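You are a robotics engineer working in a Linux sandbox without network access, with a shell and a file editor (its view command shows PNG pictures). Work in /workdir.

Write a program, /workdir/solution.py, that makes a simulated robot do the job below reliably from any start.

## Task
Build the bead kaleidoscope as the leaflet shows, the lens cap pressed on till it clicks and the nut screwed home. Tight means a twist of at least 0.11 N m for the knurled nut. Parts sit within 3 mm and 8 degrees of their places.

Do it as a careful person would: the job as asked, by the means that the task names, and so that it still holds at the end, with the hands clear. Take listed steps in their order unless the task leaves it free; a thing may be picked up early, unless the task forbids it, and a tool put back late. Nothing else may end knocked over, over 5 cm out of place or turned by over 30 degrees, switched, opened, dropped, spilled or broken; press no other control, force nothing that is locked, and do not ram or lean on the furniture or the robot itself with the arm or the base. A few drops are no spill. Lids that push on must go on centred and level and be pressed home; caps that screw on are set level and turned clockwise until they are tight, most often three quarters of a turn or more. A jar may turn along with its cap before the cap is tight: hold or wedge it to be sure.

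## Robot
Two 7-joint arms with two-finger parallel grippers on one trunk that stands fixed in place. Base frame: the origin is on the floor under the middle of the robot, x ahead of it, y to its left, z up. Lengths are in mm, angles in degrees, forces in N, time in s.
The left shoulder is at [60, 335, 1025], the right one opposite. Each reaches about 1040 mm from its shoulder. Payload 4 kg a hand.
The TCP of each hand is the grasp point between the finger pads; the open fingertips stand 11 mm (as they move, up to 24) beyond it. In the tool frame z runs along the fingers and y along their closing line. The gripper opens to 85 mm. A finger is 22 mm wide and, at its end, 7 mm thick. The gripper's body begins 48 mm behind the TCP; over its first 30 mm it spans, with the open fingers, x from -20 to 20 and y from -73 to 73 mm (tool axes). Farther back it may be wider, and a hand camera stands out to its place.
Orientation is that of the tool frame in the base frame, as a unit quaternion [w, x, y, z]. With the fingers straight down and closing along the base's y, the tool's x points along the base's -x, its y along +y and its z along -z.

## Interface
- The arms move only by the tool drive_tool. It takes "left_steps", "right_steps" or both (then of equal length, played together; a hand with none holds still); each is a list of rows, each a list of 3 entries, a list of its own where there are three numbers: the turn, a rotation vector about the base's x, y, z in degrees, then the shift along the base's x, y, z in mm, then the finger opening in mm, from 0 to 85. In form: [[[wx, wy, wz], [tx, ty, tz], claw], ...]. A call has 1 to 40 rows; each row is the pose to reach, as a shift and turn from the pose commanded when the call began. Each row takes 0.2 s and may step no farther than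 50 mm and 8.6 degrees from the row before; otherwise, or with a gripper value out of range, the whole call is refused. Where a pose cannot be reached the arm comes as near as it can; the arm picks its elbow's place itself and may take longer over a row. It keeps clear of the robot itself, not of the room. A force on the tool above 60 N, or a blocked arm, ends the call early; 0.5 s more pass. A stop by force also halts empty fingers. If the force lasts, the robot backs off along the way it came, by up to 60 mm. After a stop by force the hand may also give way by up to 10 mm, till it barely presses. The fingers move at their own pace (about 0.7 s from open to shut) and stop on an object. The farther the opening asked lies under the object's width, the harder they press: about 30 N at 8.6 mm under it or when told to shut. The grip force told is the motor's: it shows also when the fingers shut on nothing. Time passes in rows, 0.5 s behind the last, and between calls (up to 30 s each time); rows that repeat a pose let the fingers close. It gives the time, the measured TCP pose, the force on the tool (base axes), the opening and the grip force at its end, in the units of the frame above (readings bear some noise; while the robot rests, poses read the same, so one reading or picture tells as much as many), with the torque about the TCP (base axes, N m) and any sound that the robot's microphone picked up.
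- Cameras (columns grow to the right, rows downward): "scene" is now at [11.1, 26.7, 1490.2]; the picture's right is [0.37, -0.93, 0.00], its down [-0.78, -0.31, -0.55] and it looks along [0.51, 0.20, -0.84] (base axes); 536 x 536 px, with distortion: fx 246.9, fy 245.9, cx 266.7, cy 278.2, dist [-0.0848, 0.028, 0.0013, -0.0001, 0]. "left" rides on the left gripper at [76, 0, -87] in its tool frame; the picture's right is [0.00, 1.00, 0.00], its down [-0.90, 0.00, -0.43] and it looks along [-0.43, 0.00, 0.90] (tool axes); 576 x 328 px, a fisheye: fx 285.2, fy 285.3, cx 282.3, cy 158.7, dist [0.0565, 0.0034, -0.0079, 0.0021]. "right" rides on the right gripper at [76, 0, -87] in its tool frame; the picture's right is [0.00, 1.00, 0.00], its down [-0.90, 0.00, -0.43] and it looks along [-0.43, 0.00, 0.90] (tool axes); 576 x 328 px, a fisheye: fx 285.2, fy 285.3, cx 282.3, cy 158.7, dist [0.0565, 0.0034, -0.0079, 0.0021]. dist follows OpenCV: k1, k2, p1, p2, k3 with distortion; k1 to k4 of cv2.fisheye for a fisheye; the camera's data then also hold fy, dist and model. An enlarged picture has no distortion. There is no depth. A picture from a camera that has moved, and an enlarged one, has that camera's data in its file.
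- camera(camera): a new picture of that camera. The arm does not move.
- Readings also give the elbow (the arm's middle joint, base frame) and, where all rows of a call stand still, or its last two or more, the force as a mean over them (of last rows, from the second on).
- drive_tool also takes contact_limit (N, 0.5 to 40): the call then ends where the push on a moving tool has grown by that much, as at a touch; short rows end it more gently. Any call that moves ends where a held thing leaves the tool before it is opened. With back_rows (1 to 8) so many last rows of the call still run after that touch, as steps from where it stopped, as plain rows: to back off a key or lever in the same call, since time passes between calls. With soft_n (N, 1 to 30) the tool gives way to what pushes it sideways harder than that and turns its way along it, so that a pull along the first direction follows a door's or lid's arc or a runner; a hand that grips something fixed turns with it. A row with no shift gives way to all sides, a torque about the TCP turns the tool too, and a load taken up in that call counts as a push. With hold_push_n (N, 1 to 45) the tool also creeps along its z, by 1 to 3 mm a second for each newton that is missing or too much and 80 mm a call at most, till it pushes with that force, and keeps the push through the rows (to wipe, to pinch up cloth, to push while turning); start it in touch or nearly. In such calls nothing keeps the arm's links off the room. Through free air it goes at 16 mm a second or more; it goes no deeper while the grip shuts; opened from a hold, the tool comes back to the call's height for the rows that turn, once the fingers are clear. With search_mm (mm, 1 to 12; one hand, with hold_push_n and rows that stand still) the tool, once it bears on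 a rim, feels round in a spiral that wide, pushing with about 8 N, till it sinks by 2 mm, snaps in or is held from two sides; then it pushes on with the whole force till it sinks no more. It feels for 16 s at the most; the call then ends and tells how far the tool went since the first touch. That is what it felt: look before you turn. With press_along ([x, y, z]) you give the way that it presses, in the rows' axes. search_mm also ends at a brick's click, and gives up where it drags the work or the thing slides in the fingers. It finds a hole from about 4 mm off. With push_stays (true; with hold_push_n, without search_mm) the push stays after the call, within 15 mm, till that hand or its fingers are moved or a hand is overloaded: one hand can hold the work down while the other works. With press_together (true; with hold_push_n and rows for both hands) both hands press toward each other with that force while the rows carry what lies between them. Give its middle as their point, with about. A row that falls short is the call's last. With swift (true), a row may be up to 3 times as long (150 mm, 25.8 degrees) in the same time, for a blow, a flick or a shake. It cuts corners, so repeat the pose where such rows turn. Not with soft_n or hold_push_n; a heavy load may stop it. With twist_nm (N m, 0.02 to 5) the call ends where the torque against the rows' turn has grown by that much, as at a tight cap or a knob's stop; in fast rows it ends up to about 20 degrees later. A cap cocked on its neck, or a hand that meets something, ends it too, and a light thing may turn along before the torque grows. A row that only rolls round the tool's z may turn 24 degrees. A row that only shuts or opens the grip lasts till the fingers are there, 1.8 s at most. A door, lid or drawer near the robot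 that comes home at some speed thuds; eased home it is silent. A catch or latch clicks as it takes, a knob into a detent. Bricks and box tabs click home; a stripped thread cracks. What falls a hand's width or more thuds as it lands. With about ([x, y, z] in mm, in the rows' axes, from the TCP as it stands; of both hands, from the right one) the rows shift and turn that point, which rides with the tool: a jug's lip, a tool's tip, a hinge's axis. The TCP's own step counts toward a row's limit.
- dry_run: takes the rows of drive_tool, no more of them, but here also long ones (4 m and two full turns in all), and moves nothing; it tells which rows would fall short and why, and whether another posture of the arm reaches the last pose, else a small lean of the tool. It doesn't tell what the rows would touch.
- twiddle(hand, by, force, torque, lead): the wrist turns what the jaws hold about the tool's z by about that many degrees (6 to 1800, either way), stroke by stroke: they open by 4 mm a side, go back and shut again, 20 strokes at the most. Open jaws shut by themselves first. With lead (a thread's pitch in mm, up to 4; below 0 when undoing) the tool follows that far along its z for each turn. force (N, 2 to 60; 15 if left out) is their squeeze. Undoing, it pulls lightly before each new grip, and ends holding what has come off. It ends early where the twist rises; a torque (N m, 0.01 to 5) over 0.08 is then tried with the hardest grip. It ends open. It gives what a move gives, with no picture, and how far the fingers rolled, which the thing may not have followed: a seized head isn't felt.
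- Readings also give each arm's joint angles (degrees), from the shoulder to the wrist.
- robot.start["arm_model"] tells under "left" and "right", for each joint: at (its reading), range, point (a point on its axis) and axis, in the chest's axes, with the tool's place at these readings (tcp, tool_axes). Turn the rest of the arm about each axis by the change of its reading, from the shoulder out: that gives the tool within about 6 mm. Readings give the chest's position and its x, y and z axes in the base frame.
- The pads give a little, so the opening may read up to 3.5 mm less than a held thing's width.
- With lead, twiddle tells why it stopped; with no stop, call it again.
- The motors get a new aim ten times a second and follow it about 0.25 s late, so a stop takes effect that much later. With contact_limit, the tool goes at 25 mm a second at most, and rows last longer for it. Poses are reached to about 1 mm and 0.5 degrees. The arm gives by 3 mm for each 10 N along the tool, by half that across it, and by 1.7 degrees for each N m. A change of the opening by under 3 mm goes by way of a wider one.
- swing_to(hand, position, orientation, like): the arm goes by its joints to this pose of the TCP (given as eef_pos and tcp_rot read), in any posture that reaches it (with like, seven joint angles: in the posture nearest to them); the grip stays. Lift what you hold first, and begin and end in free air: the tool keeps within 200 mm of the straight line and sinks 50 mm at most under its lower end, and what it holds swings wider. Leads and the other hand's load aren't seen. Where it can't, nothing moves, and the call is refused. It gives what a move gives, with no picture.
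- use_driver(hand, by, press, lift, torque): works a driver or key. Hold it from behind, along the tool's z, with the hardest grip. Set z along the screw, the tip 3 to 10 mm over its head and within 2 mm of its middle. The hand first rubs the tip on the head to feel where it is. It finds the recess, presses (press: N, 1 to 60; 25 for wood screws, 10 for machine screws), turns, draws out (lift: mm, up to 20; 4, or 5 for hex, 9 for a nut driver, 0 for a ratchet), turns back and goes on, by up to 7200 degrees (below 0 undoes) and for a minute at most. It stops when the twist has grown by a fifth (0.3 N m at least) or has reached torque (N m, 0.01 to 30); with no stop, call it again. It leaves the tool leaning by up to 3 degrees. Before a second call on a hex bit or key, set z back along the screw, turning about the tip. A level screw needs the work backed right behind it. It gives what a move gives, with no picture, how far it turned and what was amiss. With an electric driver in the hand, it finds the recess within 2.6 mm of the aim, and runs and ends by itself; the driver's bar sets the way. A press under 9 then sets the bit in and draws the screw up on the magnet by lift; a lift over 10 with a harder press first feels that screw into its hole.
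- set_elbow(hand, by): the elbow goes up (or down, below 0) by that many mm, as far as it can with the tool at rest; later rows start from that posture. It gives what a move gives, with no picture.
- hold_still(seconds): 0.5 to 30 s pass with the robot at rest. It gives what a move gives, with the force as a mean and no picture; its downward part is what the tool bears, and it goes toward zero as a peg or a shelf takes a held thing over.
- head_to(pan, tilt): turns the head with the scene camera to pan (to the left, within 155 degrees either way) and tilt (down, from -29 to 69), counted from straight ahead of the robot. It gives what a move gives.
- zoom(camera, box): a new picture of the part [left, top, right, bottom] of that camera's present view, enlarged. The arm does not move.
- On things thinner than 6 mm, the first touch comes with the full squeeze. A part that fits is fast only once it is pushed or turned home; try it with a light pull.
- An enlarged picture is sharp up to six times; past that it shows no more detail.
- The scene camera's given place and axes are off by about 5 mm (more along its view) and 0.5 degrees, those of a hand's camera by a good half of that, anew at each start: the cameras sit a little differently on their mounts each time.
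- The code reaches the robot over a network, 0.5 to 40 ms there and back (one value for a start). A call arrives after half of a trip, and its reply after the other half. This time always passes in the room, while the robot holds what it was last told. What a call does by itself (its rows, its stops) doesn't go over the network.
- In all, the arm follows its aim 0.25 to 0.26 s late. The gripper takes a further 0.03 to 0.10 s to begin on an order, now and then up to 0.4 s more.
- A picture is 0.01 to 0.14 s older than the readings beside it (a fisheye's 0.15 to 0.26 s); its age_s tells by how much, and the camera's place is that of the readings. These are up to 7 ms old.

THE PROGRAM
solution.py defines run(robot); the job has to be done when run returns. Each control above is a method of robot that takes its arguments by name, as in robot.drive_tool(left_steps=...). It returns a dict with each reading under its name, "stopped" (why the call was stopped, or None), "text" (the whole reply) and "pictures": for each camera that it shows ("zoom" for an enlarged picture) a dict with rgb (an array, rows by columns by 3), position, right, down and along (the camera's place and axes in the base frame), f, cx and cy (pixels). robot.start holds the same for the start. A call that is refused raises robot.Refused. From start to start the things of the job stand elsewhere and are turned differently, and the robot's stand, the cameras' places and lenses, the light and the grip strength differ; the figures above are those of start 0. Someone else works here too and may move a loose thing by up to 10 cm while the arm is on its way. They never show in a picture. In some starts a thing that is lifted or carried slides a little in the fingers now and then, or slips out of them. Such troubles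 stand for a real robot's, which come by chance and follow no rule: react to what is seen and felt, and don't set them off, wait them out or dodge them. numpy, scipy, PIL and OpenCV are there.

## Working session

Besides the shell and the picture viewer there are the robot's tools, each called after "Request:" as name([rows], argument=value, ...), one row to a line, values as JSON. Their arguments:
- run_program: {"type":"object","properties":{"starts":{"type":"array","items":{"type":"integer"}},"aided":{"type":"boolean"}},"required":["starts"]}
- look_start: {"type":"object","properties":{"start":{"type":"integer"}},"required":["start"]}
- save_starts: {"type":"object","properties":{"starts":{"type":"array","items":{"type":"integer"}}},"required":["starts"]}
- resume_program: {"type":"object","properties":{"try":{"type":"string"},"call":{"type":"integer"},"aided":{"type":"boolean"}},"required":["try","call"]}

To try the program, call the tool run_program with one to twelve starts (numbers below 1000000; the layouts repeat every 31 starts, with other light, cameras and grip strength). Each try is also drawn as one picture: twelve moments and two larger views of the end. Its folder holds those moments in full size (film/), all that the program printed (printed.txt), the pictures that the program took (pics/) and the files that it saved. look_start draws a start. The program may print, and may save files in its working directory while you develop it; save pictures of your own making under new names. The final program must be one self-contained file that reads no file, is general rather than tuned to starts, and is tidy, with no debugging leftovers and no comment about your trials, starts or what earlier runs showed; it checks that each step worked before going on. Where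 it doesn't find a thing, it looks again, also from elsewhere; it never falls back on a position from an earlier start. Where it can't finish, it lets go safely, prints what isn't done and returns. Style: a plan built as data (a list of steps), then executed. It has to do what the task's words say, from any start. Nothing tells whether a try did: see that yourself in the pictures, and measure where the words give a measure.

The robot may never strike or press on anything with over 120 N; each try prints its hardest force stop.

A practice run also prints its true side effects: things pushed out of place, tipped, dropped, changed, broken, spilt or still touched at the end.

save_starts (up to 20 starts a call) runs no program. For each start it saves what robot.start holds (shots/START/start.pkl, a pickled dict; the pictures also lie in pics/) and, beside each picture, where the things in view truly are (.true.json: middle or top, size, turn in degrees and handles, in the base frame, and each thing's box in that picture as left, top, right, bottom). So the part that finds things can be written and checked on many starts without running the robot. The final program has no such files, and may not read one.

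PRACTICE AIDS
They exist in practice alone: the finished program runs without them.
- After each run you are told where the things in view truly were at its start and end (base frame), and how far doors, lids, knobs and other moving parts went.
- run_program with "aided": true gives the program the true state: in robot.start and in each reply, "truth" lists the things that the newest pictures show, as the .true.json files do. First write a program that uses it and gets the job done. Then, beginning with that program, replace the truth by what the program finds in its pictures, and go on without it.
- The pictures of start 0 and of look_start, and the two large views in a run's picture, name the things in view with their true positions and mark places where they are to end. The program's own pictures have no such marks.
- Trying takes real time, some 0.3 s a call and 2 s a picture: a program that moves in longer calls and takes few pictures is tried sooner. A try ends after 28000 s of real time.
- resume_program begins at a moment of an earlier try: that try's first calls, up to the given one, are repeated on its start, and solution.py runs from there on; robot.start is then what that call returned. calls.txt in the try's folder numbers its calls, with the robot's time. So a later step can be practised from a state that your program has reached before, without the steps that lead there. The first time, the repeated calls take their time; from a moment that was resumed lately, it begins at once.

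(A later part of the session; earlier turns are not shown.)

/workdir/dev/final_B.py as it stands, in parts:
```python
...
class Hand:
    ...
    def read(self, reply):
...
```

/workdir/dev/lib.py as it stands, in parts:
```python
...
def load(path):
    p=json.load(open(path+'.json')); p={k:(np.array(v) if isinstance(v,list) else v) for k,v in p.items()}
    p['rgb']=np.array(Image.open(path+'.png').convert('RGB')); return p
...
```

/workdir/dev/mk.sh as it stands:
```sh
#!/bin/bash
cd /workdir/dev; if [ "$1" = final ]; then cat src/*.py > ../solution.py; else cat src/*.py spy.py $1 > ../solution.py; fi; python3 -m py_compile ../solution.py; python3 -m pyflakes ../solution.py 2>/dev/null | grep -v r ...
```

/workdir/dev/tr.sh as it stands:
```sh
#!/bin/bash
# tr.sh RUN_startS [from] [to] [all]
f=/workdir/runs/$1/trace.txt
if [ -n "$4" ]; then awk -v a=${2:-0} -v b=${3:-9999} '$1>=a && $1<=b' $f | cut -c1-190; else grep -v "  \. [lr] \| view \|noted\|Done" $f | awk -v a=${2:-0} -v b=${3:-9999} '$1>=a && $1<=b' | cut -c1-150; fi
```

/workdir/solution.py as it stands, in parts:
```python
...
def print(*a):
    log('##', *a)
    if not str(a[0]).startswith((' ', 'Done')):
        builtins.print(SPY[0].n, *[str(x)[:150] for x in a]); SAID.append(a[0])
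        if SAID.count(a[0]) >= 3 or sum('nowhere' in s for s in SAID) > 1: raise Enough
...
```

```bash
cd /workdir/dev && ./mk.sh final >/dev/null; cp ../solution.py final_C.py; ./tr.sh 043_start118 36 106 all | grep -v " view " | sed 's/Tz [-0-9.]* //' | cut -c1-150; python3 - <<'EOF'
import pickle, glob, cv2, numpy as np
ims = []
for f in sorted(glob.glob('/workdir/runs/043_start118/view*.pkl'))[-9:-1]:
    d = pickle.load(open(f, 'rb')); t = d['truth'].get('mirror prism')
    ims.append(cv2.resize(cv2.imdecode(d['png'], 1)[..., ::-1], (380, 380)))
    print(d['call'], d['by'], t and (t['centre'], t['tilt'], t['foot_top_z'], t['yaw']))
cv2.imwrite('p118b.png', np.vstack([np.hstack(ims[:4]), np.hstack(ims[4:])]))
EOF
```

```text
 36  164  238  . l 6 (conta, 6) [399.4, 511.6, 790.5] F [0.0, -0.9, 0.5] w 35.8 0.1 j [-24  42  -2 101   9  54  15]  
 37  164  253 close True mirror prism#1 [396.7 510.5 730.6] 1 (err, ([ 0.7,  2.5, 10.6]), , tilt, 90)
 38  166  254  . l 2 [401.0, 512.2, 784.5] F [-0.2, 0.0, 0.8] w 35.8 0.0 j [-24  43  -2 100   9  54  15]  
 39  169  257  . l 11 (conta, 4) [400.2, 510.9, 755.4] F [0.1, -0.5, 0.4] w 35.8 0.0 j [-24  46  -1 101   9  50  14] in row 11 (left hand): the force 
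 40  170  260  . l 2 [400.2, 510.9, 755.4] F [-0.8, 0.0, 0.4] w 35.8 0.1 j [-24  46  -1 101   9  50  14]  
 41  171  262  . l 2 [400.5, 511.3, 756.6] F [0.8, 1.6, 1.9] w 20.3 31.9 j [-24  46  -1 101   9  50  15]  
 42  172  264  . l 4 [399.3, 510.6, 766.0] F [-0.1, -1.0, 0.0] w 10.3 0.1 j [-24  45  -1 101   9  51  15]  
 42  172  264 ## slide the mirror prism into the tube: the mirror prism slipped from the fingers
 43  174  265  . l 2 [399.8, 510.9, 765.8] F [-0.5, 0.7, 1.5] w 22.3 0.0 j [-24  45  -1 101   9  51  15]  
 44  176  267  . l 8 [398.9, 512.0, 944.7] F [-0.4, -0.4, -0.2] w 22.3 0.0 j [-25  28  -2  92   7  77  19]  
 45  179  270  . l 13 [459.5, 424.2, 948.9] F [-0.1, -0.3, -0.3] w 85.1 0.0 j [ 12   9  16 123  27  30 -62]  
 47  180  287  . l 3 [436.2, 405.0, 948.8] F [0.0, 0.0, -0.8] w 85.1 0.0 j [ 16   6  15 127  31  32 -69]  
 48  180  302 SEATED mirror prism False [518.1 474.1 739.6] 39 (err, ([0.5, 0.3, 0.6]), 0, tilt, 0) (([394.9, 511.3, 720. ]), -88.0, 90)
 49  183  304  . l 4 [486.6, 447.0, 947.7] F [0.4, 0.7, -0.9] w 85.1 0.0 j [  8  13  15 119  23  30 -54]  
 50  183  318 TUBE [517.7 474.  739.6] 39 (err, ([0.2, 0.1, 0.6]), 0, tilt, 0)
 51  185  320  . l 6 [411.7, 440.6, 1048.2] F [-0.4, -0.8, 0.0] w 85.1 0.1 j [  9  -6  13 117  22  50 -50]  
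 52  185  337 noted (knurled nut, ([522, 311, 740])) (spacer collar, ([557, 400, 740])) (mirror prism#1, ([395, 511, 731]))
 53  190  342  . l 4 [326.1, 449.1, 1037.6] F [0.9, 0.1, 0.1] w 85.1 0.1 j [ 10 -18  14 128  26  52 -51]  
 54  190  364 noted (mirror prism#1, ([395, 510, 731]))
 54  190  364 found mirror prism#1 [395.  510.5 730.6] 2 (err, ([ 0. ,  2.5, 10.6]), , tilt, 90)
 55  199  371  . l 11 [394.4, 509.4, 933.6] F [0.2, 0.7, -0.7] w 85.1 0.1 j [   6   19    7  121   46   51 -124]  
 56  206  378  . l 7 (conta, 6) [394.4, 508.1, 782.8] F [0.4, 0.9, 0.2] w 85.1 0.0 j [  11   42   15  128   66   29 -156]  
 57  206  395 close True mirror prism#1 [395.  510.4 730.6] 1 (err, ([-0. ,  2.4, 10.6]), , tilt, 90)
 58  207  396  . l 2 [394.1, 509.1, 776.5] F [0.3, 0.7, -0.6] w 85.1 0.0 j [  12   43   15  128   68   28 -157]  
 59  209  398  . l 7 (conta, 4) [394.5, 509.9, 756.4] F [-0.7, 0.5, 0.7] w 85.1 0.0 j [  13   47   18  128   71   25 -162]  
 60  210  400  . l 2 [394.6, 509.8, 756.8] F [-0.4, -0.3, 0.3] w 77.8 30.6 j [  13   47   17  128   71   25 -162]  
 61  211  402  . l 4 [395.2, 510.2, 766.2] F [0.8, -0.6, -0.7] w 77.8 30.6 j [  12   45   16  128   69   26 -160]  
 61  211  402 TOOK mirror prism#1 p36 l9 t0 y91 [-15.    0.   21.5] w 77.8
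 62  212  404  . l 2 [394.4, 509.5, 779.9] F [0.0, -0.8, -0.2] w 77.8 30.8 j [  10   42   14  128   68   29 -157]  
 63  216  410  . l 13 [454.7, 343.4, 781.1] F [-0.4, 0.4, -0.6] w 77.8 30.4 j [  19   41   -5  138  110   39 -176]  
 64  216  412  . l 2 (conta, 8) [454.3, 343.6, 778.7] F [-0.3, 0.1, -0.3] w 77.8 30.4 j [  18   41   -7  138  110   40 -176]  
 65  219  420  . l 26 (conta, 3.0) [454.7, 343.4, 768.6] F [-0.7, -0.6, 0.8] w 77.8 30.6 j [  12   44  -15  137  111   46 -175] in row 12 (left hand):
 66  220  422  . l 2 [454.7, 343.4, 768.6] F [0.5, 0.3, -0.1] w 85.0 0.1 j [  12   44  -15  137  111   46 -175]  
 66  220  422 PUT [454.7 343.4 768.6]
 67  223  424  . l 7 [452.4, 345.2, 935.6] F [-0.1, 0.7, -0.6] w 85.0 0.0 j [   2   14  -25  130   66   44 -121]  
 68  225  427  . l 7 [380.1, 288.9, 1048.7] F [-0.3, 0.5, 0.3] w 85.0 0.0 j [ -3  -7 -28 118  22  58 -72]  
 69  225  445 noted (knurled nut, ([523, 310, 740])) (spacer collar, ([558, 400, 740])) (mirror prism#1, ([456, 344, 740]))
 69  225  445 found mirror prism#1 [455.7 344.  739.6] 133 (err, ([2.7, 2. , 7.6]), , tilt, 90)
 70  235  454  . l 20 [457.0, 341.0, 931.7] F [-0.6, -0.3, -0.8] w 36.0 0.1 j [-10  31 -26  93  23  75  24]  
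 71  241  462  . l 6 (conta, 6) [455.9, 339.3, 799.5] F [-0.8, -0.9, -0.8] w 36.0 0.1 j [ -6  43 -21 101  29  57  16]  
 72  241  476 close True mirror prism#1 [453.4 345.5 739.6] 134 (err, ([0.4, 3.5, 7.6]), , tilt, 90)
 73  242  477  . l 2 [453.8, 342.1, 794.2] F [0.3, -0.2, 0.0] w 36.0 0.1 j [ -6  43 -20 102  29  56  15]  
 74  245  486  . l 11 (conta, 4) [455.3, 342.5, 764.2] F [-0.5, -0.3, 1.0] w 36.0 0.0 j [ -6  47 -19 102  31  52  13] in row 11 (left hand): the force
 75  246  491  . l 2 [455.4, 342.6, 764.2] F [0.2, -1.2, 0.8] w 36.0 0.1 j [ -6  47 -19 102  31  52  13]  
 76  247  497  . l 2 [455.6, 342.6, 765.2] F [0.8, -0.1, 3.1] w 22.9 34.9 j [ -6  47 -19 102  31  52  13]  
 77  249  502  . l 4 [454.9, 343.7, 775.0] F [0.0, 0.4, -0.5] w 22.9 35.3 j [ -6  46 -19 102  30  54  14]  
 77  249  502 TOOK mirror prism#1 p-18 l0 t90 y-47 [ 4.3  0.  25.5] w 22.9
 78  250  505  . l 4 [454.9, 343.5, 812.6] F [0.1, -0.7, -0.2] w 22.9 35.0 j [ -7  41 -21 101  28  58  16]  
 79  255  513  . l 21 [649.0, 332.9, 812.1] F [-0.1, -0.3, -0.9] w 22.9 34.9 j [ -4  64  -3 131   2 -87   4]  
 80  257  516  . l 3 (conta, 8) [649.6, 332.8, 792.7] F [0.3, -0.6, -0.7] w 22.9 34.8 j [ -4  67  -3 130   2 -89   4]  
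 81  260  522  . l 26 (conta, 3.0) [649.6, 333.2, 779.5] F [0.1, -0.8, 0.7] w 22.9 34.7 j [ -4  70  -3 129   2 -90   4] in row 15 (left hand): the for
 82  261  523  . l 2 [648.5, 332.7, 779.1] F [0.8, 0.2, 1.2] w 35.7 0.0 j [ -4  70  -3 129   2 -91   4]  
 83  264  529  . l 11 [592.3, 333.0, 797.6] F [0.1, -0.4, 0.5] w 35.7 0.2 j [  -4   71   -3  140    2 -102    4]  
 83  264  529 PUT [592.3 333.  797.6]
 84  266  531  . l 7 [626.9, 332.7, 947.2] F [-0.6, 0.8, -0.2] w 35.7 0.1 j [ -4  38  -4 139   1 -69   3]  
 85  271  537  . l 13 [598.6, 280.2, 1048.9] F [0.4, -0.5, 0.0] w 85.2 0.1 j [  13   20   -5   86 -155  -59  118]  
 86  282  548  . l 0 [600.1, 280.5, 1049.0] F [-0.4, 0.0, 0.4] w 85.2 0.0 j [ 24  20  11  86  18  57 -56]  
 87  283  551  . l 2 [600.1, 280.6, 1048.9] F [-0.1, 0.3, -0.2] w 85.2 0.0 j [ 24  20  11  86  18  57 -56]  
 88  283  564 noted (blue wheel, ([798, 232, 740])) (red wheel, ([647, 242, 740])) (lens cap, ([597, 357, 740])) (knurled nut, ([524, 311, 740])) (mir
 88  283  564 found mirror prism [666.9 332.1 739.6] 61 (err, ([ 0.6, -1.7,  0.6]), 0, tilt, 180)
 89  288  570  . l 14 [662.6, 340.0, 933.4] F [0.4, 0.6, 0.2] w 35.7 0.2 j [-41  39 -45  98  12  23  29]  
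 90  292  574  . l 4 (conta, 6) [661.5, 337.1, 857.3] F [0.3, -0.2, 0.6] w 35.7 0.0 j [-37  45 -39 103  15  11  29]  
 91  292  586 close True mirror prism [665.7 333.3 739.6] 61 (err, ([-0.6, -0.5,  0.6]), 0, tilt, 180)
 92  293  588  . l 2 [661.3, 339.8, 851.8] F [-0.1, -0.5, -0.1] w 35.7 0.1 j [-38  46 -39 103  16  11  30]  
 93  295  590  . l 9 (conta, 4) [661.7, 339.6, 825.2] F [-1.4, -0.4, 0.4] w 35.7 0.1 j [-36  49 -37 104  16   7  30]  
 94  297  593  . l 2 [662.1, 339.8, 825.5] F [0.1, 0.0, 0.3] w 20.0 33.4 j [-36  49 -37 104  16   7  30]  
 95  298  598  . l 4 [661.0, 340.4, 835.2] F [0.2, -0.9, -0.3] w 20.0 32.9 j [-37  48 -38 104  16   9  30]  
 95  298  598 TOOK mirror prism p36 l60 t0 y-29 [-45.    3.3  73.4] w 20.0
 96  300  601  . l 7 [661.8, 340.1, 1005.6] F [0.5, -0.1, -0.6] w 20.0 33.5 j [-44  34 -50  92   9  34  30]  
 97  304  607  . l 15 [480.1, 449.3, 1000.1] F [1.0, 0.5, -0.5] w 20.0 33.0 j [ 11   4  13 124  44  30 -72]  
 98  304  620 load [-45.    3.6  73.4] moved [0.  0.3 0. ] [487.8 450.7 914.3] 129 (err, ([0. , 0.3, 0.3]), -1, tilt, 179)
 98  304  620 seat [518.3 474.1 739.6] match 0.87 [518.3 474.1 739.6] 39 (err, ([0.8, 0.3, 0.6]), 0, tilt, 0)
 99  306  624  . l 5 [509.7, 472.6, 998.2] F [0.0, 0.2, -1.4] w 20.0 33.8 j [  7   8  14 120  40  27 -65]  
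100  309  629  . l 4 (conta, 3) [509.7, 472.4, 934.8] F [-0.5, -0.2, -0.9] w 20.0 33.6 j [ 14  16  24 126  57  14 -85]  
101  310  631  . l 2 [510.6, 472.8, 937.3] F [0.4, -0.8, 0.2] w 20.0 33.4 j [ 13  16  23 126  56  15 -84]  
102  317  646  . l 40 (conta, 3) [511.4, 472.5, 864.7] F [0.1, -0.9, 0.5] w 20.0 33.2 j [ 36  36  58 132  62 -14 -97] in row 31 (left hand): the force
102  317  646 lowered True height 39.2 (([518.8, 474.4, 778. ]), 10.0, 179) (([517.6, 473.8, 739. ]), 40.0, 0)
103  318  651  . l 2 [511.3, 472.5, 864.7] F [-0.1, 0.0, -0.2] w 32.8 0.0 j [ 36  36  58 132  62 -14 -97]  
104  320  652  . l 4 [512.9, 473.0, 945.6] F [-0.7, 1.0, 0.5] w 32.8 0.1 j [ 10  14  18 125  54  17 -81]  
105  321  654  . l 4 [459.9, 425.3, 949.5] F [-0.3, -0.2, -0.4] w 85.3 0.1 j [  2   9   3 123  32  32 -66]  
106  321  667 SEATED mirror prism True [518.3 473.7 739.6] 39 (err, ([ 0.7, -0.1,  0.6]), 0, tilt, 0) (([518.7, 474.5, 759. ]), 9.0, 180)
106  321  667 ## Done: slide the mirror prism into the tube
52 overlook ([395.0, 508.0, 735.0], 90, [720.0, 750.0], -88.0)
54 overlook ([395.0, 508.0, 735.0], 90, [720.0, 750.0], -88.0)
57 look_closely ([395.0, 508.0, 735.0], 90, [720.0, 750.0], -88.0)
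69 overlook ([453.0, 342.0, 747.0], 90, [732.0, 762.0], -137.0)
72 look_closely ([453.0, 342.0, 747.0], 90, [732.0, 762.0], -137.0)
88 overlook ([668.0, 331.0, 778.0], 180, [739.0, 817.0], -59.0)
91 look_closely ([668.0, 331.0, 778.0], 180, [739.0, 817.0], -59.0)
98 line_up ([491.0, 451.0, 953.0], 179, [914.0, 992.0], 10.0)
```

View /workdir/dev/p118b.png

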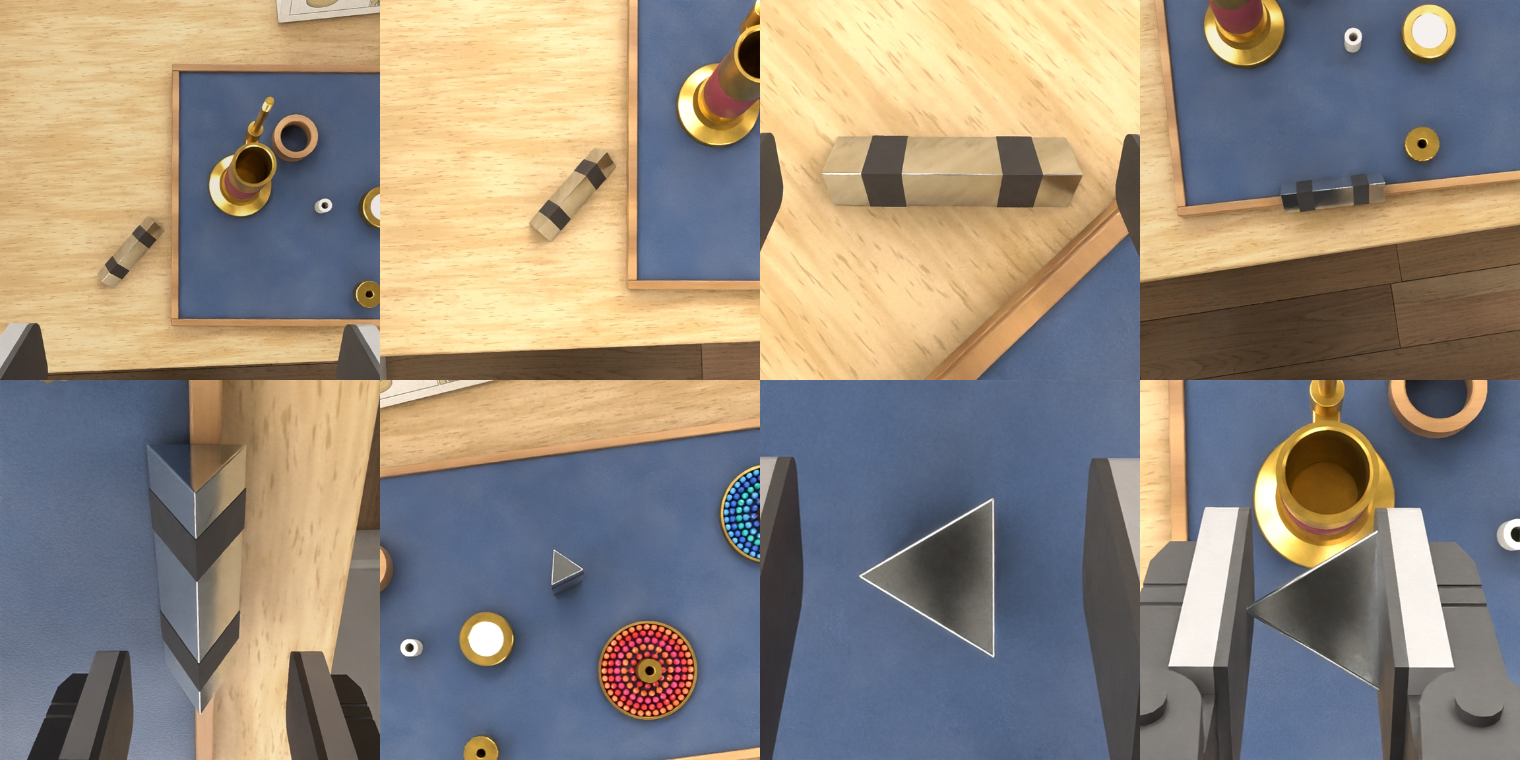

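```bash
cd /workdir && md5sum solution.py dev/final_C.py dev/final_B.py && wc -l solution.py && python3 -c "import ast;ast.parse(open('solution.py').read())" && grep -n -i -E "truth|spy|open\(|start [0-9]|trial" solution.py | head
```

```text
8439409a9b21c3ba2ec35f45e4b175c2  solution.py
8439409a9b21c3ba2ec35f45e4b175c2  dev/final_C.py
b2266fff9532ef156618051e3aef9fa4  dev/final_B.py
1691 solution.py
```

Request:
run_program(starts=[120,121,122,123,124,125,126,127,128,129,130,149])

```text
start 120: the program ran to its end; ended at 698 s after 353 calls; force stops 0; side effects: none; picture: runs/044_start120/film.png
truly, at the start (base frame, mm): kaleidoscope tube middle [639.0, 430.0, 817.0], turned -19.0 degrees; mirror prism middle [484.0, 365.0, 778.0], turned 133.0 degrees; spacer collar middle [627.0, 211.0, 746.0], turned -6.0 degrees; blue bead wheel middle [746.0, 316.0, 747.0], turned 117.0 degrees; red bead wheel middle [576.0, 319.0, 747.0], turned -134.0 degrees; lens cap middle [537.0, 528.0, 745.0], turned 16.0 degrees; knurled nut middle [747.0, 157.0, 746.0], turned -50.0 degrees; blue bead board middle [629.0, 358.0, 742.0], turned -45.0 degrees; kaleidoscope leaflet middle [829.0, 555.0, 863.0], turned -36.0 degrees
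truly, at the end (base frame, mm): kaleidoscope tube middle [594.0, 424.0, 817.0], turned 39.0 degrees; mirror prism middle [589.0, 426.0, 798.0], turned 128.0 degrees; spacer collar middle [615.0, 441.0, 844.0], turned 43.0 degrees; blue bead wheel middle [614.0, 442.0, 859.0], turned 154.0 degrees; red bead wheel middle [614.0, 441.0, 876.0], turned -134.0 degrees; lens cap middle [593.0, 423.0, 838.0], turned 65.0 degrees; knurled nut middle [615.0, 441.0, 893.0], turned 83.0 degrees; blue bead board middle [629.0, 358.0, 742.0], turned -45.0 degrees
Done: find the board and the parts
Done: stand the tube within easy reach
Done: slide the mirror prism into the tube
Done: set the lens cap on the tube
Done: press the lens cap on till it clicks
put the spacer collar on the axle: the spacer collar is not where it was seen
Done: put the spacer collar on the axle
Done: put the blue wheel on the axle
put the red wheel on the axle: the red wheel slipped from the fingers
Done: put the red wheel on the axle
start the knurled nut on its thread: the left hand did not get through (stopped in row 7 (left hand): the held thing left the tool; the commanded pose is now the measured one)
Done: start the knurled nut on its thread
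Done: screw the knurled nut home
Done: take both hands away
Finished. The nut was tightened with 0.17 N m.

start 121: the program ran to its end; ended at 582 s after 295 calls; force stops 0; side effects: none; picture: runs/044_start121/film.png
truly, at the start (base frame, mm): kaleidoscope tube middle [676.0, 352.0, 817.0], turned -45.0 degrees; mirror prism middle [624.0, 145.0, 769.0], turned -3.0 degrees; spacer collar middle [469.0, 303.0, 737.0], turned -114.0 degrees; blue bead wheel middle [830.0, 232.0, 747.0], turned -45.0 degrees; red bead wheel middle [700.0, 187.0, 747.0], turned -129.0 degrees; lens cap middle [596.0, 385.0, 745.0], turned -168.0 degrees; knurled nut middle [745.0, 297.0, 746.0], turned 134.0 degrees; blue bead board middle [661.0, 325.0, 742.0], turned -45.0 degrees; kaleidoscope leaflet middle [872.0, 539.0, 863.0], turned -61.0 degrees
truly, at the end (base frame, mm): kaleidoscope tube middle [606.0, 277.0, 817.0], turned 20.0 degrees; mirror prism middle [606.0, 280.0, 798.0], turned 82.0 degrees; spacer collar middle [631.0, 286.0, 844.0], turned -141.0 degrees; blue bead wheel middle [631.0, 287.0, 859.0], turned -15.0 degrees; red bead wheel middle [630.0, 287.0, 876.0], turned -128.0 degrees; lens cap middle [605.0, 277.0, 836.0], turned -148.0 degrees; knurled nut middle [631.0, 286.0, 893.0], turned -63.0 degrees; blue bead board middle [661.0, 325.0, 742.0], turned -45.0 degrees
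Done: find the board and the parts
stand the tube within easy reach: the left hand did not get through (stopped in row 10 (left hand): the held thing left the tool; the commanded pose is now the measured one)
stand the tube within easy reach: the left hand did not get through (stopped in row 6 (left hand): the held thing left the tool; the commanded pose is now the measured one)
Done: stand the tube within easy reach
Done: slide the mirror prism into the tube
Done: set the lens cap on the tube
Done: press the lens cap on till it clicks
Done: put the spacer collar on the axle
Done: put the blue wheel on the axle
Done: put the red wheel on the axle
Done: start the knurled nut on its thread
Done: screw the knurled nut home
Done: take both hands away
Finished. The nut was tightened with 0.18 N m.

start 122: the program ran to its end; ended at 501 s after 250 calls; force stops 0; side effects: none; picture: runs/044_start122/film.png
truly, at the start (base frame, mm): kaleidoscope tube middle [552.0, 367.0, 817.0], turned 84.0 degrees; mirror prism middle [449.0, 381.0, 778.0], turned -26.0 degrees; spacer collar middle [573.0, 181.0, 737.0], turned -154.0 degrees; blue bead wheel middle [825.0, 252.0, 747.0], turned -137.0 degrees; red bead wheel middle [687.0, 186.0, 747.0], turned -78.0 degrees; lens cap middle [419.0, 587.0, 736.0], turned 23.0 degrees; knurled nut middle [724.0, 389.0, 746.0], turned 71.0 degrees; kaleidoscope leaflet middle [747.0, 628.0, 863.0], turned -45.0 degrees; blue bead board middle [636.0, 346.0, 742.0], turned -45.0 degrees
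truly, at the end (base frame, mm): kaleidoscope tube middle [588.0, 368.0, 817.0], turned 19.0 degrees; mirror prism middle [587.0, 365.0, 798.0], turned -69.0 degrees; spacer collar middle [613.0, 376.0, 844.0], turned -101.0 degrees; blue bead wheel middle [613.0, 377.0, 859.0], turned -105.0 degrees; red bead wheel middle [613.0, 376.0, 876.0], turned -44.0 degrees; lens cap middle [587.0, 368.0, 836.0], turned 33.0 degrees; knurled nut middle [613.0, 376.0, 893.0], turned -139.0 degrees; blue bead board middle [637.0, 346.0, 742.0], turned -45.0 degrees
Done: find the board and the parts
Done: stand the tube within easy reach
Done: slide the mirror prism into the tube
Done: set the lens cap on the tube
Done: press the lens cap on till it clicks
Done: put the spacer collar on the axle
Done: put the blue wheel on the axle
Done: put the red wheel on the axle
Done: start the knurled nut on its thread
Done: screw the knurled nut home
Done: take both hands away
Finished. The nut was tightened with 0.18 N m.

start 123: the program ran to its end; ended at 459 s after 230 calls; force stops 0; side effects: none; picture: runs/044_start123/film.png
truly, at the start (base frame, mm): kaleidoscope tube middle [583.0, 289.0, 817.0], turned -68.0 degrees; mirror prism middle [700.0, 378.0, 778.0], turned 123.0 degrees; spacer collar middle [437.0, 606.0, 737.0], turned 64.0 degrees; blue bead wheel middle [786.0, 263.0, 747.0], turned -143.0 degrees; red bead wheel middle [681.0, 224.0, 747.0], turned -42.0 degrees; lens cap middle [440.0, 407.0, 745.0], turned -112.0 degrees
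truly, at the end (base frame, mm): kaleidoscope tube middle [589.0, 327.0, 817.0], turned 31.0 degrees; mirror prism middle [589.0, 330.0, 798.0], turned 64.0 degrees; spacer collar middle [612.0, 341.0, 844.0], turned 52.0 degrees; blue bead wheel middle [611.0, 341.0, 859.0], turned -103.0 degrees; red bead wheel middle [611.0, 341.0, 876.0], turned -12.0 degrees; lens cap middle [587.0, 326.0, 836.0], turned -138.0 degrees; knurled nut middle [611.0, 341.0, 893.0], turned -76.0 degrees; blue bead board middle [627.0, 335.0, 742.0], turned -42.0 degrees
Done: find the board and the parts
Done: stand the tube within easy reach
Done: slide the mirror prism into the tube
Done: set the lens cap on the tube
Done: press the lens cap on till it clicks
Done: put the spacer collar on the axle
Done: put the blue wheel on the axle
Done: put the red wheel on the axle
Done: start the knurled nut on its thread
Done: screw the knurled nut home
Done: take both hands away
Finished. The nut was tightened with 0.17 N m.

start 124: the program ran to its end; ended at 457 s after 235 calls; force stops 0; side effects: none; picture: runs/044_start124/film.png
truly, at the start (base frame, mm): kaleidoscope tube middle [697.0, 292.0, 817.0], turned 35.0 degrees; mirror prism middle [635.0, 332.0, 778.0], turned 157.0 degrees; spacer collar middle [710.0, 368.0, 746.0], turned 74.0 degrees; blue bead wheel middle [823.0, 212.0, 747.0], turned 1.0 degrees; red bead wheel middle [741.0, 120.0, 747.0], turned -141.0 degrees; lens cap middle [590.0, 394.0, 745.0], turned 38.0 degrees; knurled nut middle [458.0, 442.0, 746.0], turned 115.0 degrees; blue bead board middle [663.0, 325.0, 742.0], turned -47.0 degrees; kaleidoscope leaflet middle [889.0, 490.0, 863.0], turned -39.0 degrees
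truly, at the end (base frame, mm): kaleidoscope tube middle [656.0, 223.0, 817.0], turned 13.0 degrees; mirror prism middle [651.0, 223.0, 798.0], turned 166.0 degrees; spacer collar middle [682.0, 229.0, 844.0], turned 83.0 degrees; blue bead wheel middle [682.0, 229.0, 859.0], turned -8.0 degrees; red bead wheel middle [682.0, 229.0, 876.0], turned -145.0 degrees; lens cap middle [655.0, 223.0, 836.0], turned 41.0 degrees; knurled nut middle [682.0, 229.0, 893.0], turned -88.0 degrees; blue bead board middle [663.0, 325.0, 742.0], turned -47.0 degrees
Done: find the board and the parts
Done: stand the tube within easy reach
Done: slide the mirror prism into the tube
Done: set the lens cap on the tube
Done: press the lens cap on till it clicks
Done: put the spacer collar on the axle
put the blue wheel on the axle: the blue wheel slipped from the fingers
Done: put the blue wheel on the axle
put the red wheel on the axle: the left hand did not get through (stopped in row 7 (left hand): the held thing left the tool; the commanded pose is now the measured one)
Done: put the red wheel on the axle
Done: start the knurled nut on its thread
Done: screw the knurled nut home
Done: take both hands away
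Finished. The nut was tightened with 0.17 N m.

start 125: the program ran to its end; ended at 491 s after 239 calls; force stops 0; side effects: none; picture: runs/044_start125/film.png
truly, at the start (base frame, mm): kaleidoscope tube middle [730.0, 286.0, 817.0], turned -28.0 degrees; mirror prism middle [569.0, 420.0, 778.0], turned -25.0 degrees; spacer collar middle [774.0, 338.0, 746.0], turned 73.0 degrees; blue bead wheel middle [657.0, 218.0, 747.0], turned -147.0 degrees; red bead wheel middle [764.0, 124.0, 747.0], turned -174.0 degrees; lens cap middle [726.0, 398.0, 745.0], turned -71.0 degrees; knurled nut middle [676.0, 462.0, 746.0], turned -120.0 degrees; blue bead board middle [672.0, 311.0, 742.0], turned -45.0 degrees
truly, at the end (base frame, mm): kaleidoscope tube middle [569.0, 313.0, 817.0], turned 26.0 degrees; mirror prism middle [571.0, 311.0, 798.0], turned -7.0 degrees; spacer collar middle [593.0, 324.0, 844.0], turned 96.0 degrees; blue bead wheel middle [593.0, 324.0, 859.0], turned -131.0 degrees; red bead wheel middle [593.0, 324.0, 876.0], turned -129.0 degrees; lens cap middle [568.0, 312.0, 836.0], turned -104.0 degrees; knurled nut middle [593.0, 324.0, 893.0], turned 23.0 degrees; blue bead board middle [672.0, 311.0, 742.0], turned -45.0 degrees
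Done: find the board and the parts
Done: stand the tube within easy reach
Done: slide the mirror prism into the tube
Done: set the lens cap on the tube
Done: press the lens cap on till it clicks
put the spacer collar on the axle: the left hand did not get through (out of reach)
Done: put the spacer collar on the axle
Done: put the blue wheel on the axle
Done: put the red wheel on the axle
Done: start the knurled nut on its thread
Done: screw the knurled nut home
Done: take both hands away
Finished. The nut was tightened with 0.18 N m.

start 126: the program ran to its end; ended at 635 s after 297 calls; force stops 0; side effects: none; picture: runs/044_start126/film.png
truly, at the start (base frame, mm): kaleidoscope tube middle [549.0, 524.0, 817.0], turned 100.0 degrees; mirror prism middle [465.0, 363.0, 778.0], turned -146.0 degrees; spacer collar middle [694.0, 354.0, 746.0], turned -21.0 degrees; blue bead wheel middle [761.0, 177.0, 747.0], turned -54.0 degrees; red bead wheel middle [646.0, 238.0, 747.0], turned 79.0 degrees; lens cap middle [563.0, 409.0, 745.0], turned 58.0 degrees; knurled nut middle [625.0, 338.0, 746.0], turned 106.0 degrees
truly, at the end (base frame, mm): kaleidoscope tube middle [507.0, 484.0, 817.0], turned 46.0 degrees; mirror prism middle [504.0, 479.0, 798.0], turned -105.0 degrees; spacer collar middle [526.0, 502.0, 844.0], turned 22.0 degrees; blue bead wheel middle [525.0, 503.0, 859.0], turned 2.0 degrees; red bead wheel middle [526.0, 503.0, 876.0], turned 132.0 degrees; lens cap middle [506.0, 483.0, 836.0], turned 104.0 degrees; knurled nut middle [526.0, 503.0, 893.0], turned -109.0 degrees; blue bead board middle [638.0, 335.0, 742.0], turned -49.0 degrees
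Done: find the board and the parts
Done: stand the tube within easy reach
Done: slide the mirror prism into the tube
set the lens cap on the tube: the lens cap is not where it was seen
Done: set the lens cap on the tube
Done: press the lens cap on till it clicks
Done: put the spacer collar on the axle
Done: put the blue wheel on the axle
Done: put the red wheel on the axle
start the knurled nut on its thread: the nut does not catch its thread
Done: start the knurled nut on its thread
Done: screw the knurled nut home
Done: take both hands away
Finished. The nut was tightened with 0.16 N m.

start 127: the program ran to its end; ended at 567 s after 279 calls; force stops 0; side effects: none; picture: runs/044_start127/film.png
truly, at the start (base frame, mm): kaleidoscope tube middle [702.0, 351.0, 817.0], turned 89.0 degrees; mirror prism middle [450.0, 433.0, 747.0], turned -141.0 degrees; spacer collar middle [625.0, 368.0, 746.0], turned 57.0 degrees; blue bead wheel middle [825.0, 200.0, 747.0], turned -47.0 degrees; red bead wheel middle [724.0, 108.0, 747.0], turned 79.0 degrees; lens cap middle [700.0, 236.0, 745.0], turned 126.0 degrees; knurled nut middle [518.0, 430.0, 746.0], turned 53.0 degrees
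truly, at the end (base frame, mm): kaleidoscope tube middle [587.0, 267.0, 817.0], turned 21.0 degrees; mirror prism middle [589.0, 265.0, 798.0], turned -22.0 degrees; spacer collar middle [612.0, 276.0, 844.0], turned 79.0 degrees; blue bead wheel middle [612.0, 276.0, 859.0], turned -16.0 degrees; red bead wheel middle [612.0, 276.0, 876.0], turned 120.0 degrees; lens cap middle [586.0, 266.0, 836.0], turned 106.0 degrees; knurled nut middle [612.0, 276.0, 893.0], turned 165.0 degrees; blue bead board middle [658.0, 298.0, 742.0], turned -47.0 degrees
Done: find the board and the parts
Done: stand the tube within easy reach
Done: slide the mirror prism into the tube
Done: set the lens cap on the tube
Done: press the lens cap on till it clicks
Done: put the spacer collar on the axle
Done: put the blue wheel on the axle
Done: put the red wheel on the axle
Done: start the knurled nut on its thread
Done: screw the knurled nut home
Done: take both hands away
Finished. The nut was tightened with 0.18 N m.

start 128: the program ran to its end; ended at 501 s after 236 calls; force stops 0; side effects: none; picture: runs/044_start128/film.png
truly, at the start (base frame, mm): kaleidoscope tube middle [762.0, 348.0, 817.0], turned -143.0 degrees; mirror prism middle [613.0, 407.0, 778.0], turned 86.0 degrees; spacer collar middle [461.0, 358.0, 746.0], turned -140.0 degrees; blue bead wheel middle [841.0, 219.0, 747.0], turned -45.0 degrees; red bead wheel middle [709.0, 161.0, 747.0], turned -43.0 degrees; lens cap middle [611.0, 288.0, 745.0], turned -102.0 degrees; knurled nut middle [529.0, 477.0, 746.0], turned -68.0 degrees; kaleidoscope leaflet middle [821.0, 519.0, 863.0], turned -43.0 degrees; blue bead board middle [672.0, 311.0, 742.0], turned -45.0 degrees
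truly, at the end (base frame, mm): kaleidoscope tube middle [713.0, 301.0, 817.0], turned 29.0 degrees; mirror prism middle [710.0, 302.0, 798.0], turned 115.0 degrees; spacer collar middle [736.0, 314.0, 844.0], turned -73.0 degrees; blue bead wheel middle [736.0, 314.0, 859.0], turned -6.0 degrees; red bead wheel middle [735.0, 313.0, 876.0], turned 7.0 degrees; lens cap middle [711.0, 300.0, 836.0], turned -74.0 degrees; knurled nut middle [736.0, 313.0, 893.0], turned -6.0 degrees; blue bead board middle [672.0, 311.0, 742.0], turned -45.0 degrees
Done: find the board and the parts
Done: stand the tube within easy reach
Done: slide the mirror prism into the tube
Done: set the lens cap on the tube
Done: press the lens cap on till it clicks
Done: put the spacer collar on the axle
Done: put the blue wheel on the axle
Done: put the red wheel on the axle
Done: start the knurled nut on its thread
Done: screw the knurled nut home
Done: take both hands away
Finished. The nut was tightened with 0.17 N m.

start 129: the program ran to its end; ended at 442 s after 222 calls; force stops 0; side effects: none; picture: runs/044_start129/film.png
truly, at the start (base frame, mm): kaleidoscope tube middle [679.0, 403.0, 817.0], turned 121.0 degrees; mirror prism middle [596.0, 524.0, 778.0], turned -27.0 degrees; spacer collar middle [627.0, 499.0, 746.0], turned -26.0 degrees; blue bead wheel middle [842.0, 225.0, 747.0], turned -42.0 degrees; red bead wheel middle [782.0, 302.0, 747.0], turned -32.0 degrees; lens cap middle [603.0, 238.0, 745.0], turned 178.0 degrees; knurled nut middle [644.0, 173.0, 746.0], turned 159.0 degrees; blue bead board middle [667.0, 307.0, 742.0], turned -42.0 degrees
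truly, at the end (base frame, mm): kaleidoscope tube middle [635.0, 363.0, 817.0], turned 35.0 degrees; mirror prism middle [638.0, 363.0, 798.0], turned 3.0 degrees; spacer collar middle [657.0, 378.0, 844.0], turned -34.0 degrees; blue bead wheel middle [657.0, 379.0, 859.0], turned 6.0 degrees; red bead wheel middle [657.0, 378.0, 876.0], turned -18.0 degrees; lens cap middle [634.0, 363.0, 836.0], turned -177.0 degrees; knurled nut middle [657.0, 379.0, 893.0], turned -24.0 degrees; blue bead board middle [667.0, 307.0, 742.0], turned -42.0 degrees
Done: find the board and the parts
Done: stand the tube within easy reach
Done: slide the mirror prism into the tube
Done: set the lens cap on the tube
Done: press the lens cap on till it clicks
Done: put the spacer collar on the axle
Done: put the blue wheel on the axle
Done: put the red wheel on the axle
Done: start the knurled nut on its thread
Done: screw the knurled nut home
Done: take both hands away
Finished. The nut was tightened with 0.19 N m.

start 130: the program ran to its end; ended at 507 s after 258 calls; force stops 0; side effects: none; picture: runs/044_start130/film.png
truly, at the start (base frame, mm): kaleidoscope tube middle [584.0, 352.0, 817.0], turned 148.0 degrees; mirror prism middle [458.0, 325.0, 769.0], turned -128.0 degrees; spacer collar middle [542.0, 558.0, 746.0], turned -126.0 degrees; blue bead wheel middle [806.0, 255.0, 747.0], turned -45.0 degrees; red bead wheel middle [477.0, 418.0, 747.0], turned 13.0 degrees; lens cap middle [672.0, 454.0, 745.0], turned -71.0 degrees; knurled nut middle [663.0, 380.0, 746.0], turned 28.0 degrees; blue bead board middle [636.0, 346.0, 742.0], turned -45.0 degrees; kaleidoscope leaflet middle [838.0, 561.0, 863.0], turned -34.0 degrees
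truly, at the end (base frame, mm): kaleidoscope tube middle [590.0, 291.0, 817.0], turned 23.0 degrees; mirror prism middle [590.0, 287.0, 798.0], turned -74.0 degrees; spacer collar middle [615.0, 301.0, 844.0], turned -92.0 degrees; blue bead wheel middle [614.0, 302.0, 859.0], turned -13.0 degrees; red bead wheel middle [614.0, 302.0, 876.0], turned -3.0 degrees; lens cap middle [588.0, 291.0, 836.0], turned -79.0 degrees; knurled nut middle [614.0, 301.0, 893.0], turned -150.0 degrees; blue bead board middle [637.0, 347.0, 742.0], turned -45.0 degrees
Done: find the board and the parts
Done: stand the tube within easy reach
Done: slide the mirror prism into the tube
Done: set the lens cap on the tube
Done: press the lens cap on till it clicks
Done: put the spacer collar on the axle
Done: put the blue wheel on the axle
Done: put the red wheel on the axle
Done: start the knurled nut on its thread
Done: screw the knurled nut home
Done: take both hands away
Finished. The nut was tightened with 0.16 N m.

start 149: the program ran to its end; ended at 538 s after 243 calls; force stops 0; side effects: none; picture: runs/044_start149/film.png
truly, at the start (base frame, mm): kaleidoscope tube middle [674.0, 389.0, 817.0], turned -134.0 degrees; mirror prism middle [396.0, 508.0, 735.0], turned -88.0 degrees; spacer collar middle [558.0, 400.0, 746.0], turned 8.0 degrees; blue bead wheel middle [800.0, 234.0, 747.0], turned -47.0 degrees; red bead wheel middle [647.0, 242.0, 747.0], turned 126.0 degrees; lens cap middle [596.0, 357.0, 745.0], turned -40.0 degrees; knurled nut middle [524.0, 311.0, 746.0], turned -153.0 degrees
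truly, at the end (base frame, mm): kaleidoscope tube middle [521.0, 474.0, 817.0], turned 45.0 degrees; mirror prism middle [522.0, 471.0, 798.0], turned -43.0 degrees; spacer collar middle [540.0, 493.0, 844.0], turned 15.0 degrees; blue bead wheel middle [540.0, 493.0, 859.0], turned 8.0 degrees; red bead wheel middle [540.0, 493.0, 876.0], turned -178.0 degrees; lens cap middle [520.0, 473.0, 836.0], turned 4.0 degrees; knurled nut middle [540.0, 493.0, 893.0], turned -130.0 degrees; blue bead board middle [634.0, 333.0, 742.0], turned -47.0 degrees
Done: find the board and the parts
Done: stand the tube within easy reach
Done: slide the mirror prism into the tube
Done: set the lens cap on the tube
Done: press the lens cap on till it clicks
Done: put the spacer collar on the axle
Done: put the blue wheel on the axle
Done: put the red wheel on the axle
Done: start the knurled nut on its thread
Done: screw the knurled nut home
Done: take both hands away
Finished. The nut was tightened with 0.18 N m.
```

View /workdir/runs/044_start120/film.png

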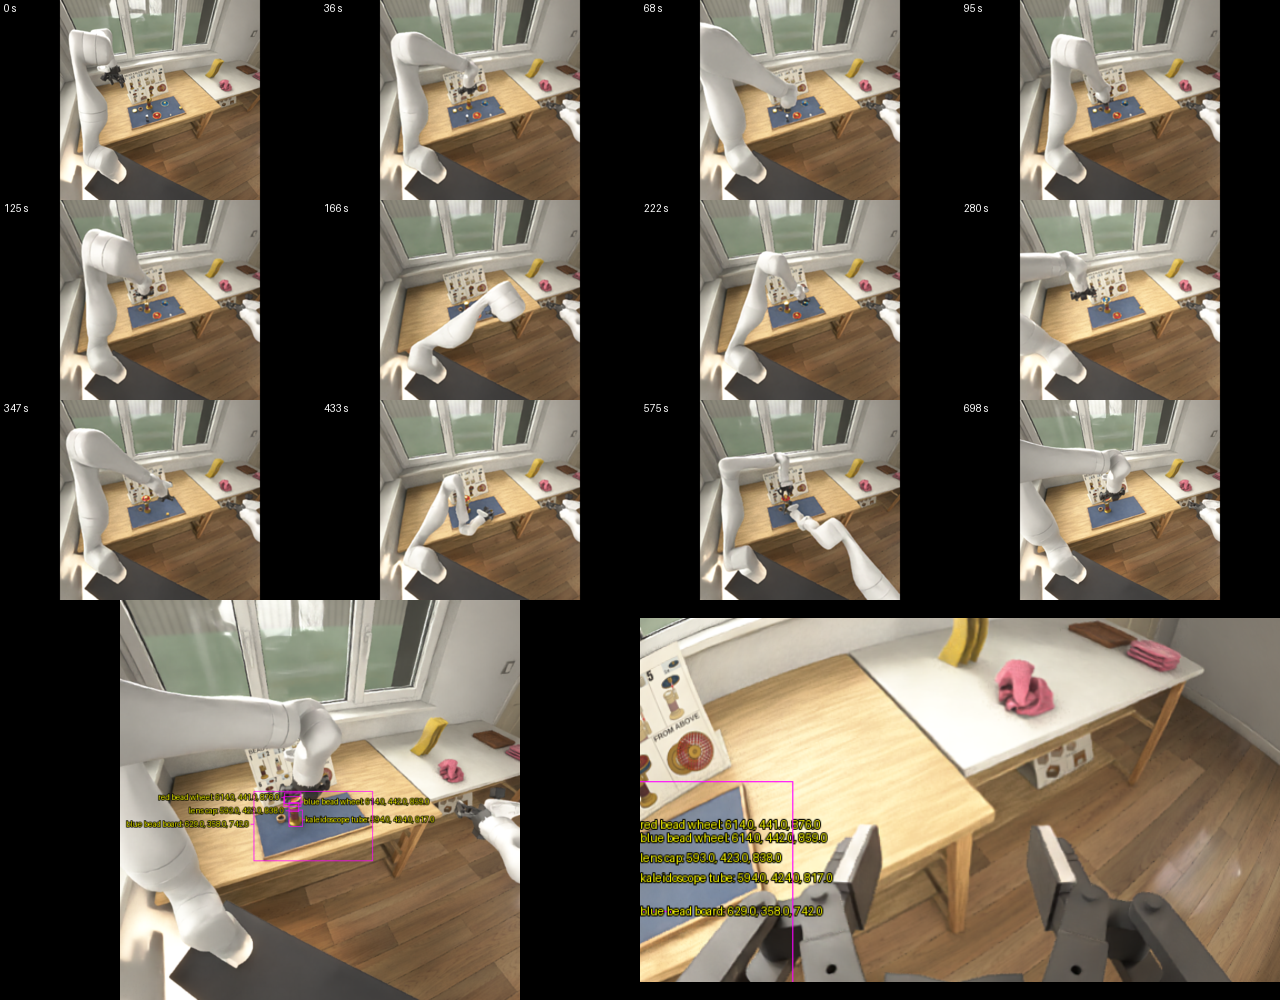

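```bash
cd /workdir && ls runs/044_start120 runs/044_start120/film && head -c 1500 runs/044_start120/calls.txt && grep -n -i -E "click|snap" runs/044_start120/calls.txt | cut -c1-400 | head; grep -n "def " dev/src/60_builder.py
```

```text
runs/044_start120:
calls.txt
film
film.png
pics
printed.txt
solution.py

runs/044_start120/film:
00_0s.png
01_36s.png
02_68s.png
03_95s.png
04_125s.png
05_166s.png
06_222s.png
07_280s.png
08_347s.png
09_433s.png
10_575s.png
11_698s.png
1 8.3 s swing_to
2 9.2 s drive_tool
3 14.2 s swing_to
4 15.1 s drive_tool
5 16.0 s drive_tool
6 16.1 s zoom
7 18.0 s drive_tool
8 18.1 s zoom
9 19.8 s drive_tool
10 19.8 s zoom
11 21.6 s drive_tool
12 21.6 s zoom
13 35.7 s drive_tool
14 35.7 s zoom
15 39.4 s drive_tool
16 40.3 s drive_tool
17 40.3 s zoom
18 41.4 s drive_tool
19 47.5 s drive_tool
20 48.8 s drive_tool
21 50.2 s drive_tool
22 51.2 s drive_tool
23 54.2 s drive_tool
24 55.1 s drive_tool
25 58.0 s drive_tool
26 59.1 s drive_tool
27 60.6 s drive_tool
28 62.2 s drive_tool
29 62.2 s zoom
30 64.8 s drive_tool
31 64.8 s zoom
32 68.1 s drive_tool
33 71.8 s drive_tool
34 71.9 s zoom
35 73.5 s drive_tool
36 76.0 s drive_tool
37 77.3 s drive_tool
38 78.7 s drive_tool
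39 80.8 s drive_tool
40 82.3 s drive_tool
41 82.3 s zoom
42 84.1 s drive_tool
43 87.4 s drive_tool
44 88.4 s drive_tool
45 95.2 s drive_tool
46 96.3 s drive_tool
47 97.9 s drive_tool
48 99.2 s drive_tool
49 99.2 s zoom
50 101.4 s drive_tool
51 101.4 s zoom
52 105.6 s drive_tool
53 112.1 s drive_tool
54 112.1 s zoom
55 113.6 s drive_tool
56 115.5 s drive_tool
57 116.8 s drive_tool
58 118.2 s drive_tool
59 120.1 s drive_tool
60 123.3 s drive_tool
61 123.4 s zoom
62 125.1 s drive_tool
63 128.4 s drive_tool
64 129.3 s drive_tool
65 131.8 s drive_tool
66 132.8 s drive_tool
67 134.1 s drive_tool
68 135.1 s drive_tool
69 137.3 s drive_tool
70 138.4 s drive_tool
71 139.8 s drive_tool
72 141.1 s drive_tool
73 141.2 s zoom
74 142.9 s drive_tool
75 145.9 s drive_tool
76 126:    def __init__(self, robot):
39:    def lowest_point(self, tool):
45:    def raised(self, tool):
50:    def rise(self):
55:    def travel(self, goal):
64:    def over(self, point, height, behind):
71:    def stand_back(self):
77:    def look_down(self, tool, points, margin):
89:    def overlook(self, point, half=175, behind=60):
95:    def look_at_tube(self, behind):
101:    def note(self, views, wanted):
106:    def find(self, part):
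124:    def locate_tube(self):
137:    def look_closely(self, part):
149:    def fetch(self, part):
160:    def make_room(self, part):
173:    def take(self, part):
193:    def grip(self, part, grasp, standoff):
212:    def holds_load(self):
215:    def check_load(self):
219:    def load_is_stuck(self):
224:    def release(self):
228:    def low_route(self, goal):
243:    def resting_poses(self, spot):
258:    def easy_to_take_again(self, goal):
267:    def goals_on_felt(self):
276:    def goals_on_rim(self):
283:    def way_down(self):
293:    def put_down(self):
306:    def footprint(self, pose):
309:    def slide_tube(self):
313:        def room(share, spot):
327:    def axle_yaw(self, at):
332:    def facing(self, tube):
337:    def hover_pose(self):
346:    def measure_load(self, view):
360:    def measure_seat(self, view):
370:    def line_up(self):
381:    def load_height(self, foot):
384:    def lower(self, foot, entrance, deep_enough):
402:    def mount(self, entrance, deep_enough):
411:    def survey(self, _):
431:    def stand_tube(self, part):
440:    def check_tube(self):
448:    def slide_on(self, part):
455:    def set_cap(self, part):
473:    def press_home(self, part):
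483:    def start_nut(self, part):
501:    def hold_tube(self):
513:    def let_go_of_tube(self):
521:    def screw_home(self, part):
549:    def tighten(self):
562:    def clear_hands(self, _):
568:    def all_found(self, _):
571:    def tube_stands_well(self, _):
578:    def is_seated(self, part, higher=0):
596:    def has_clicked(self, _):
599:    def is_started(self, part):
602:    def is_tight(self, part):
605:    def hands_are_clear(self, _):
608:    def recover(self):
651:def carry_out(builder, step):
668:def run(robot):
```

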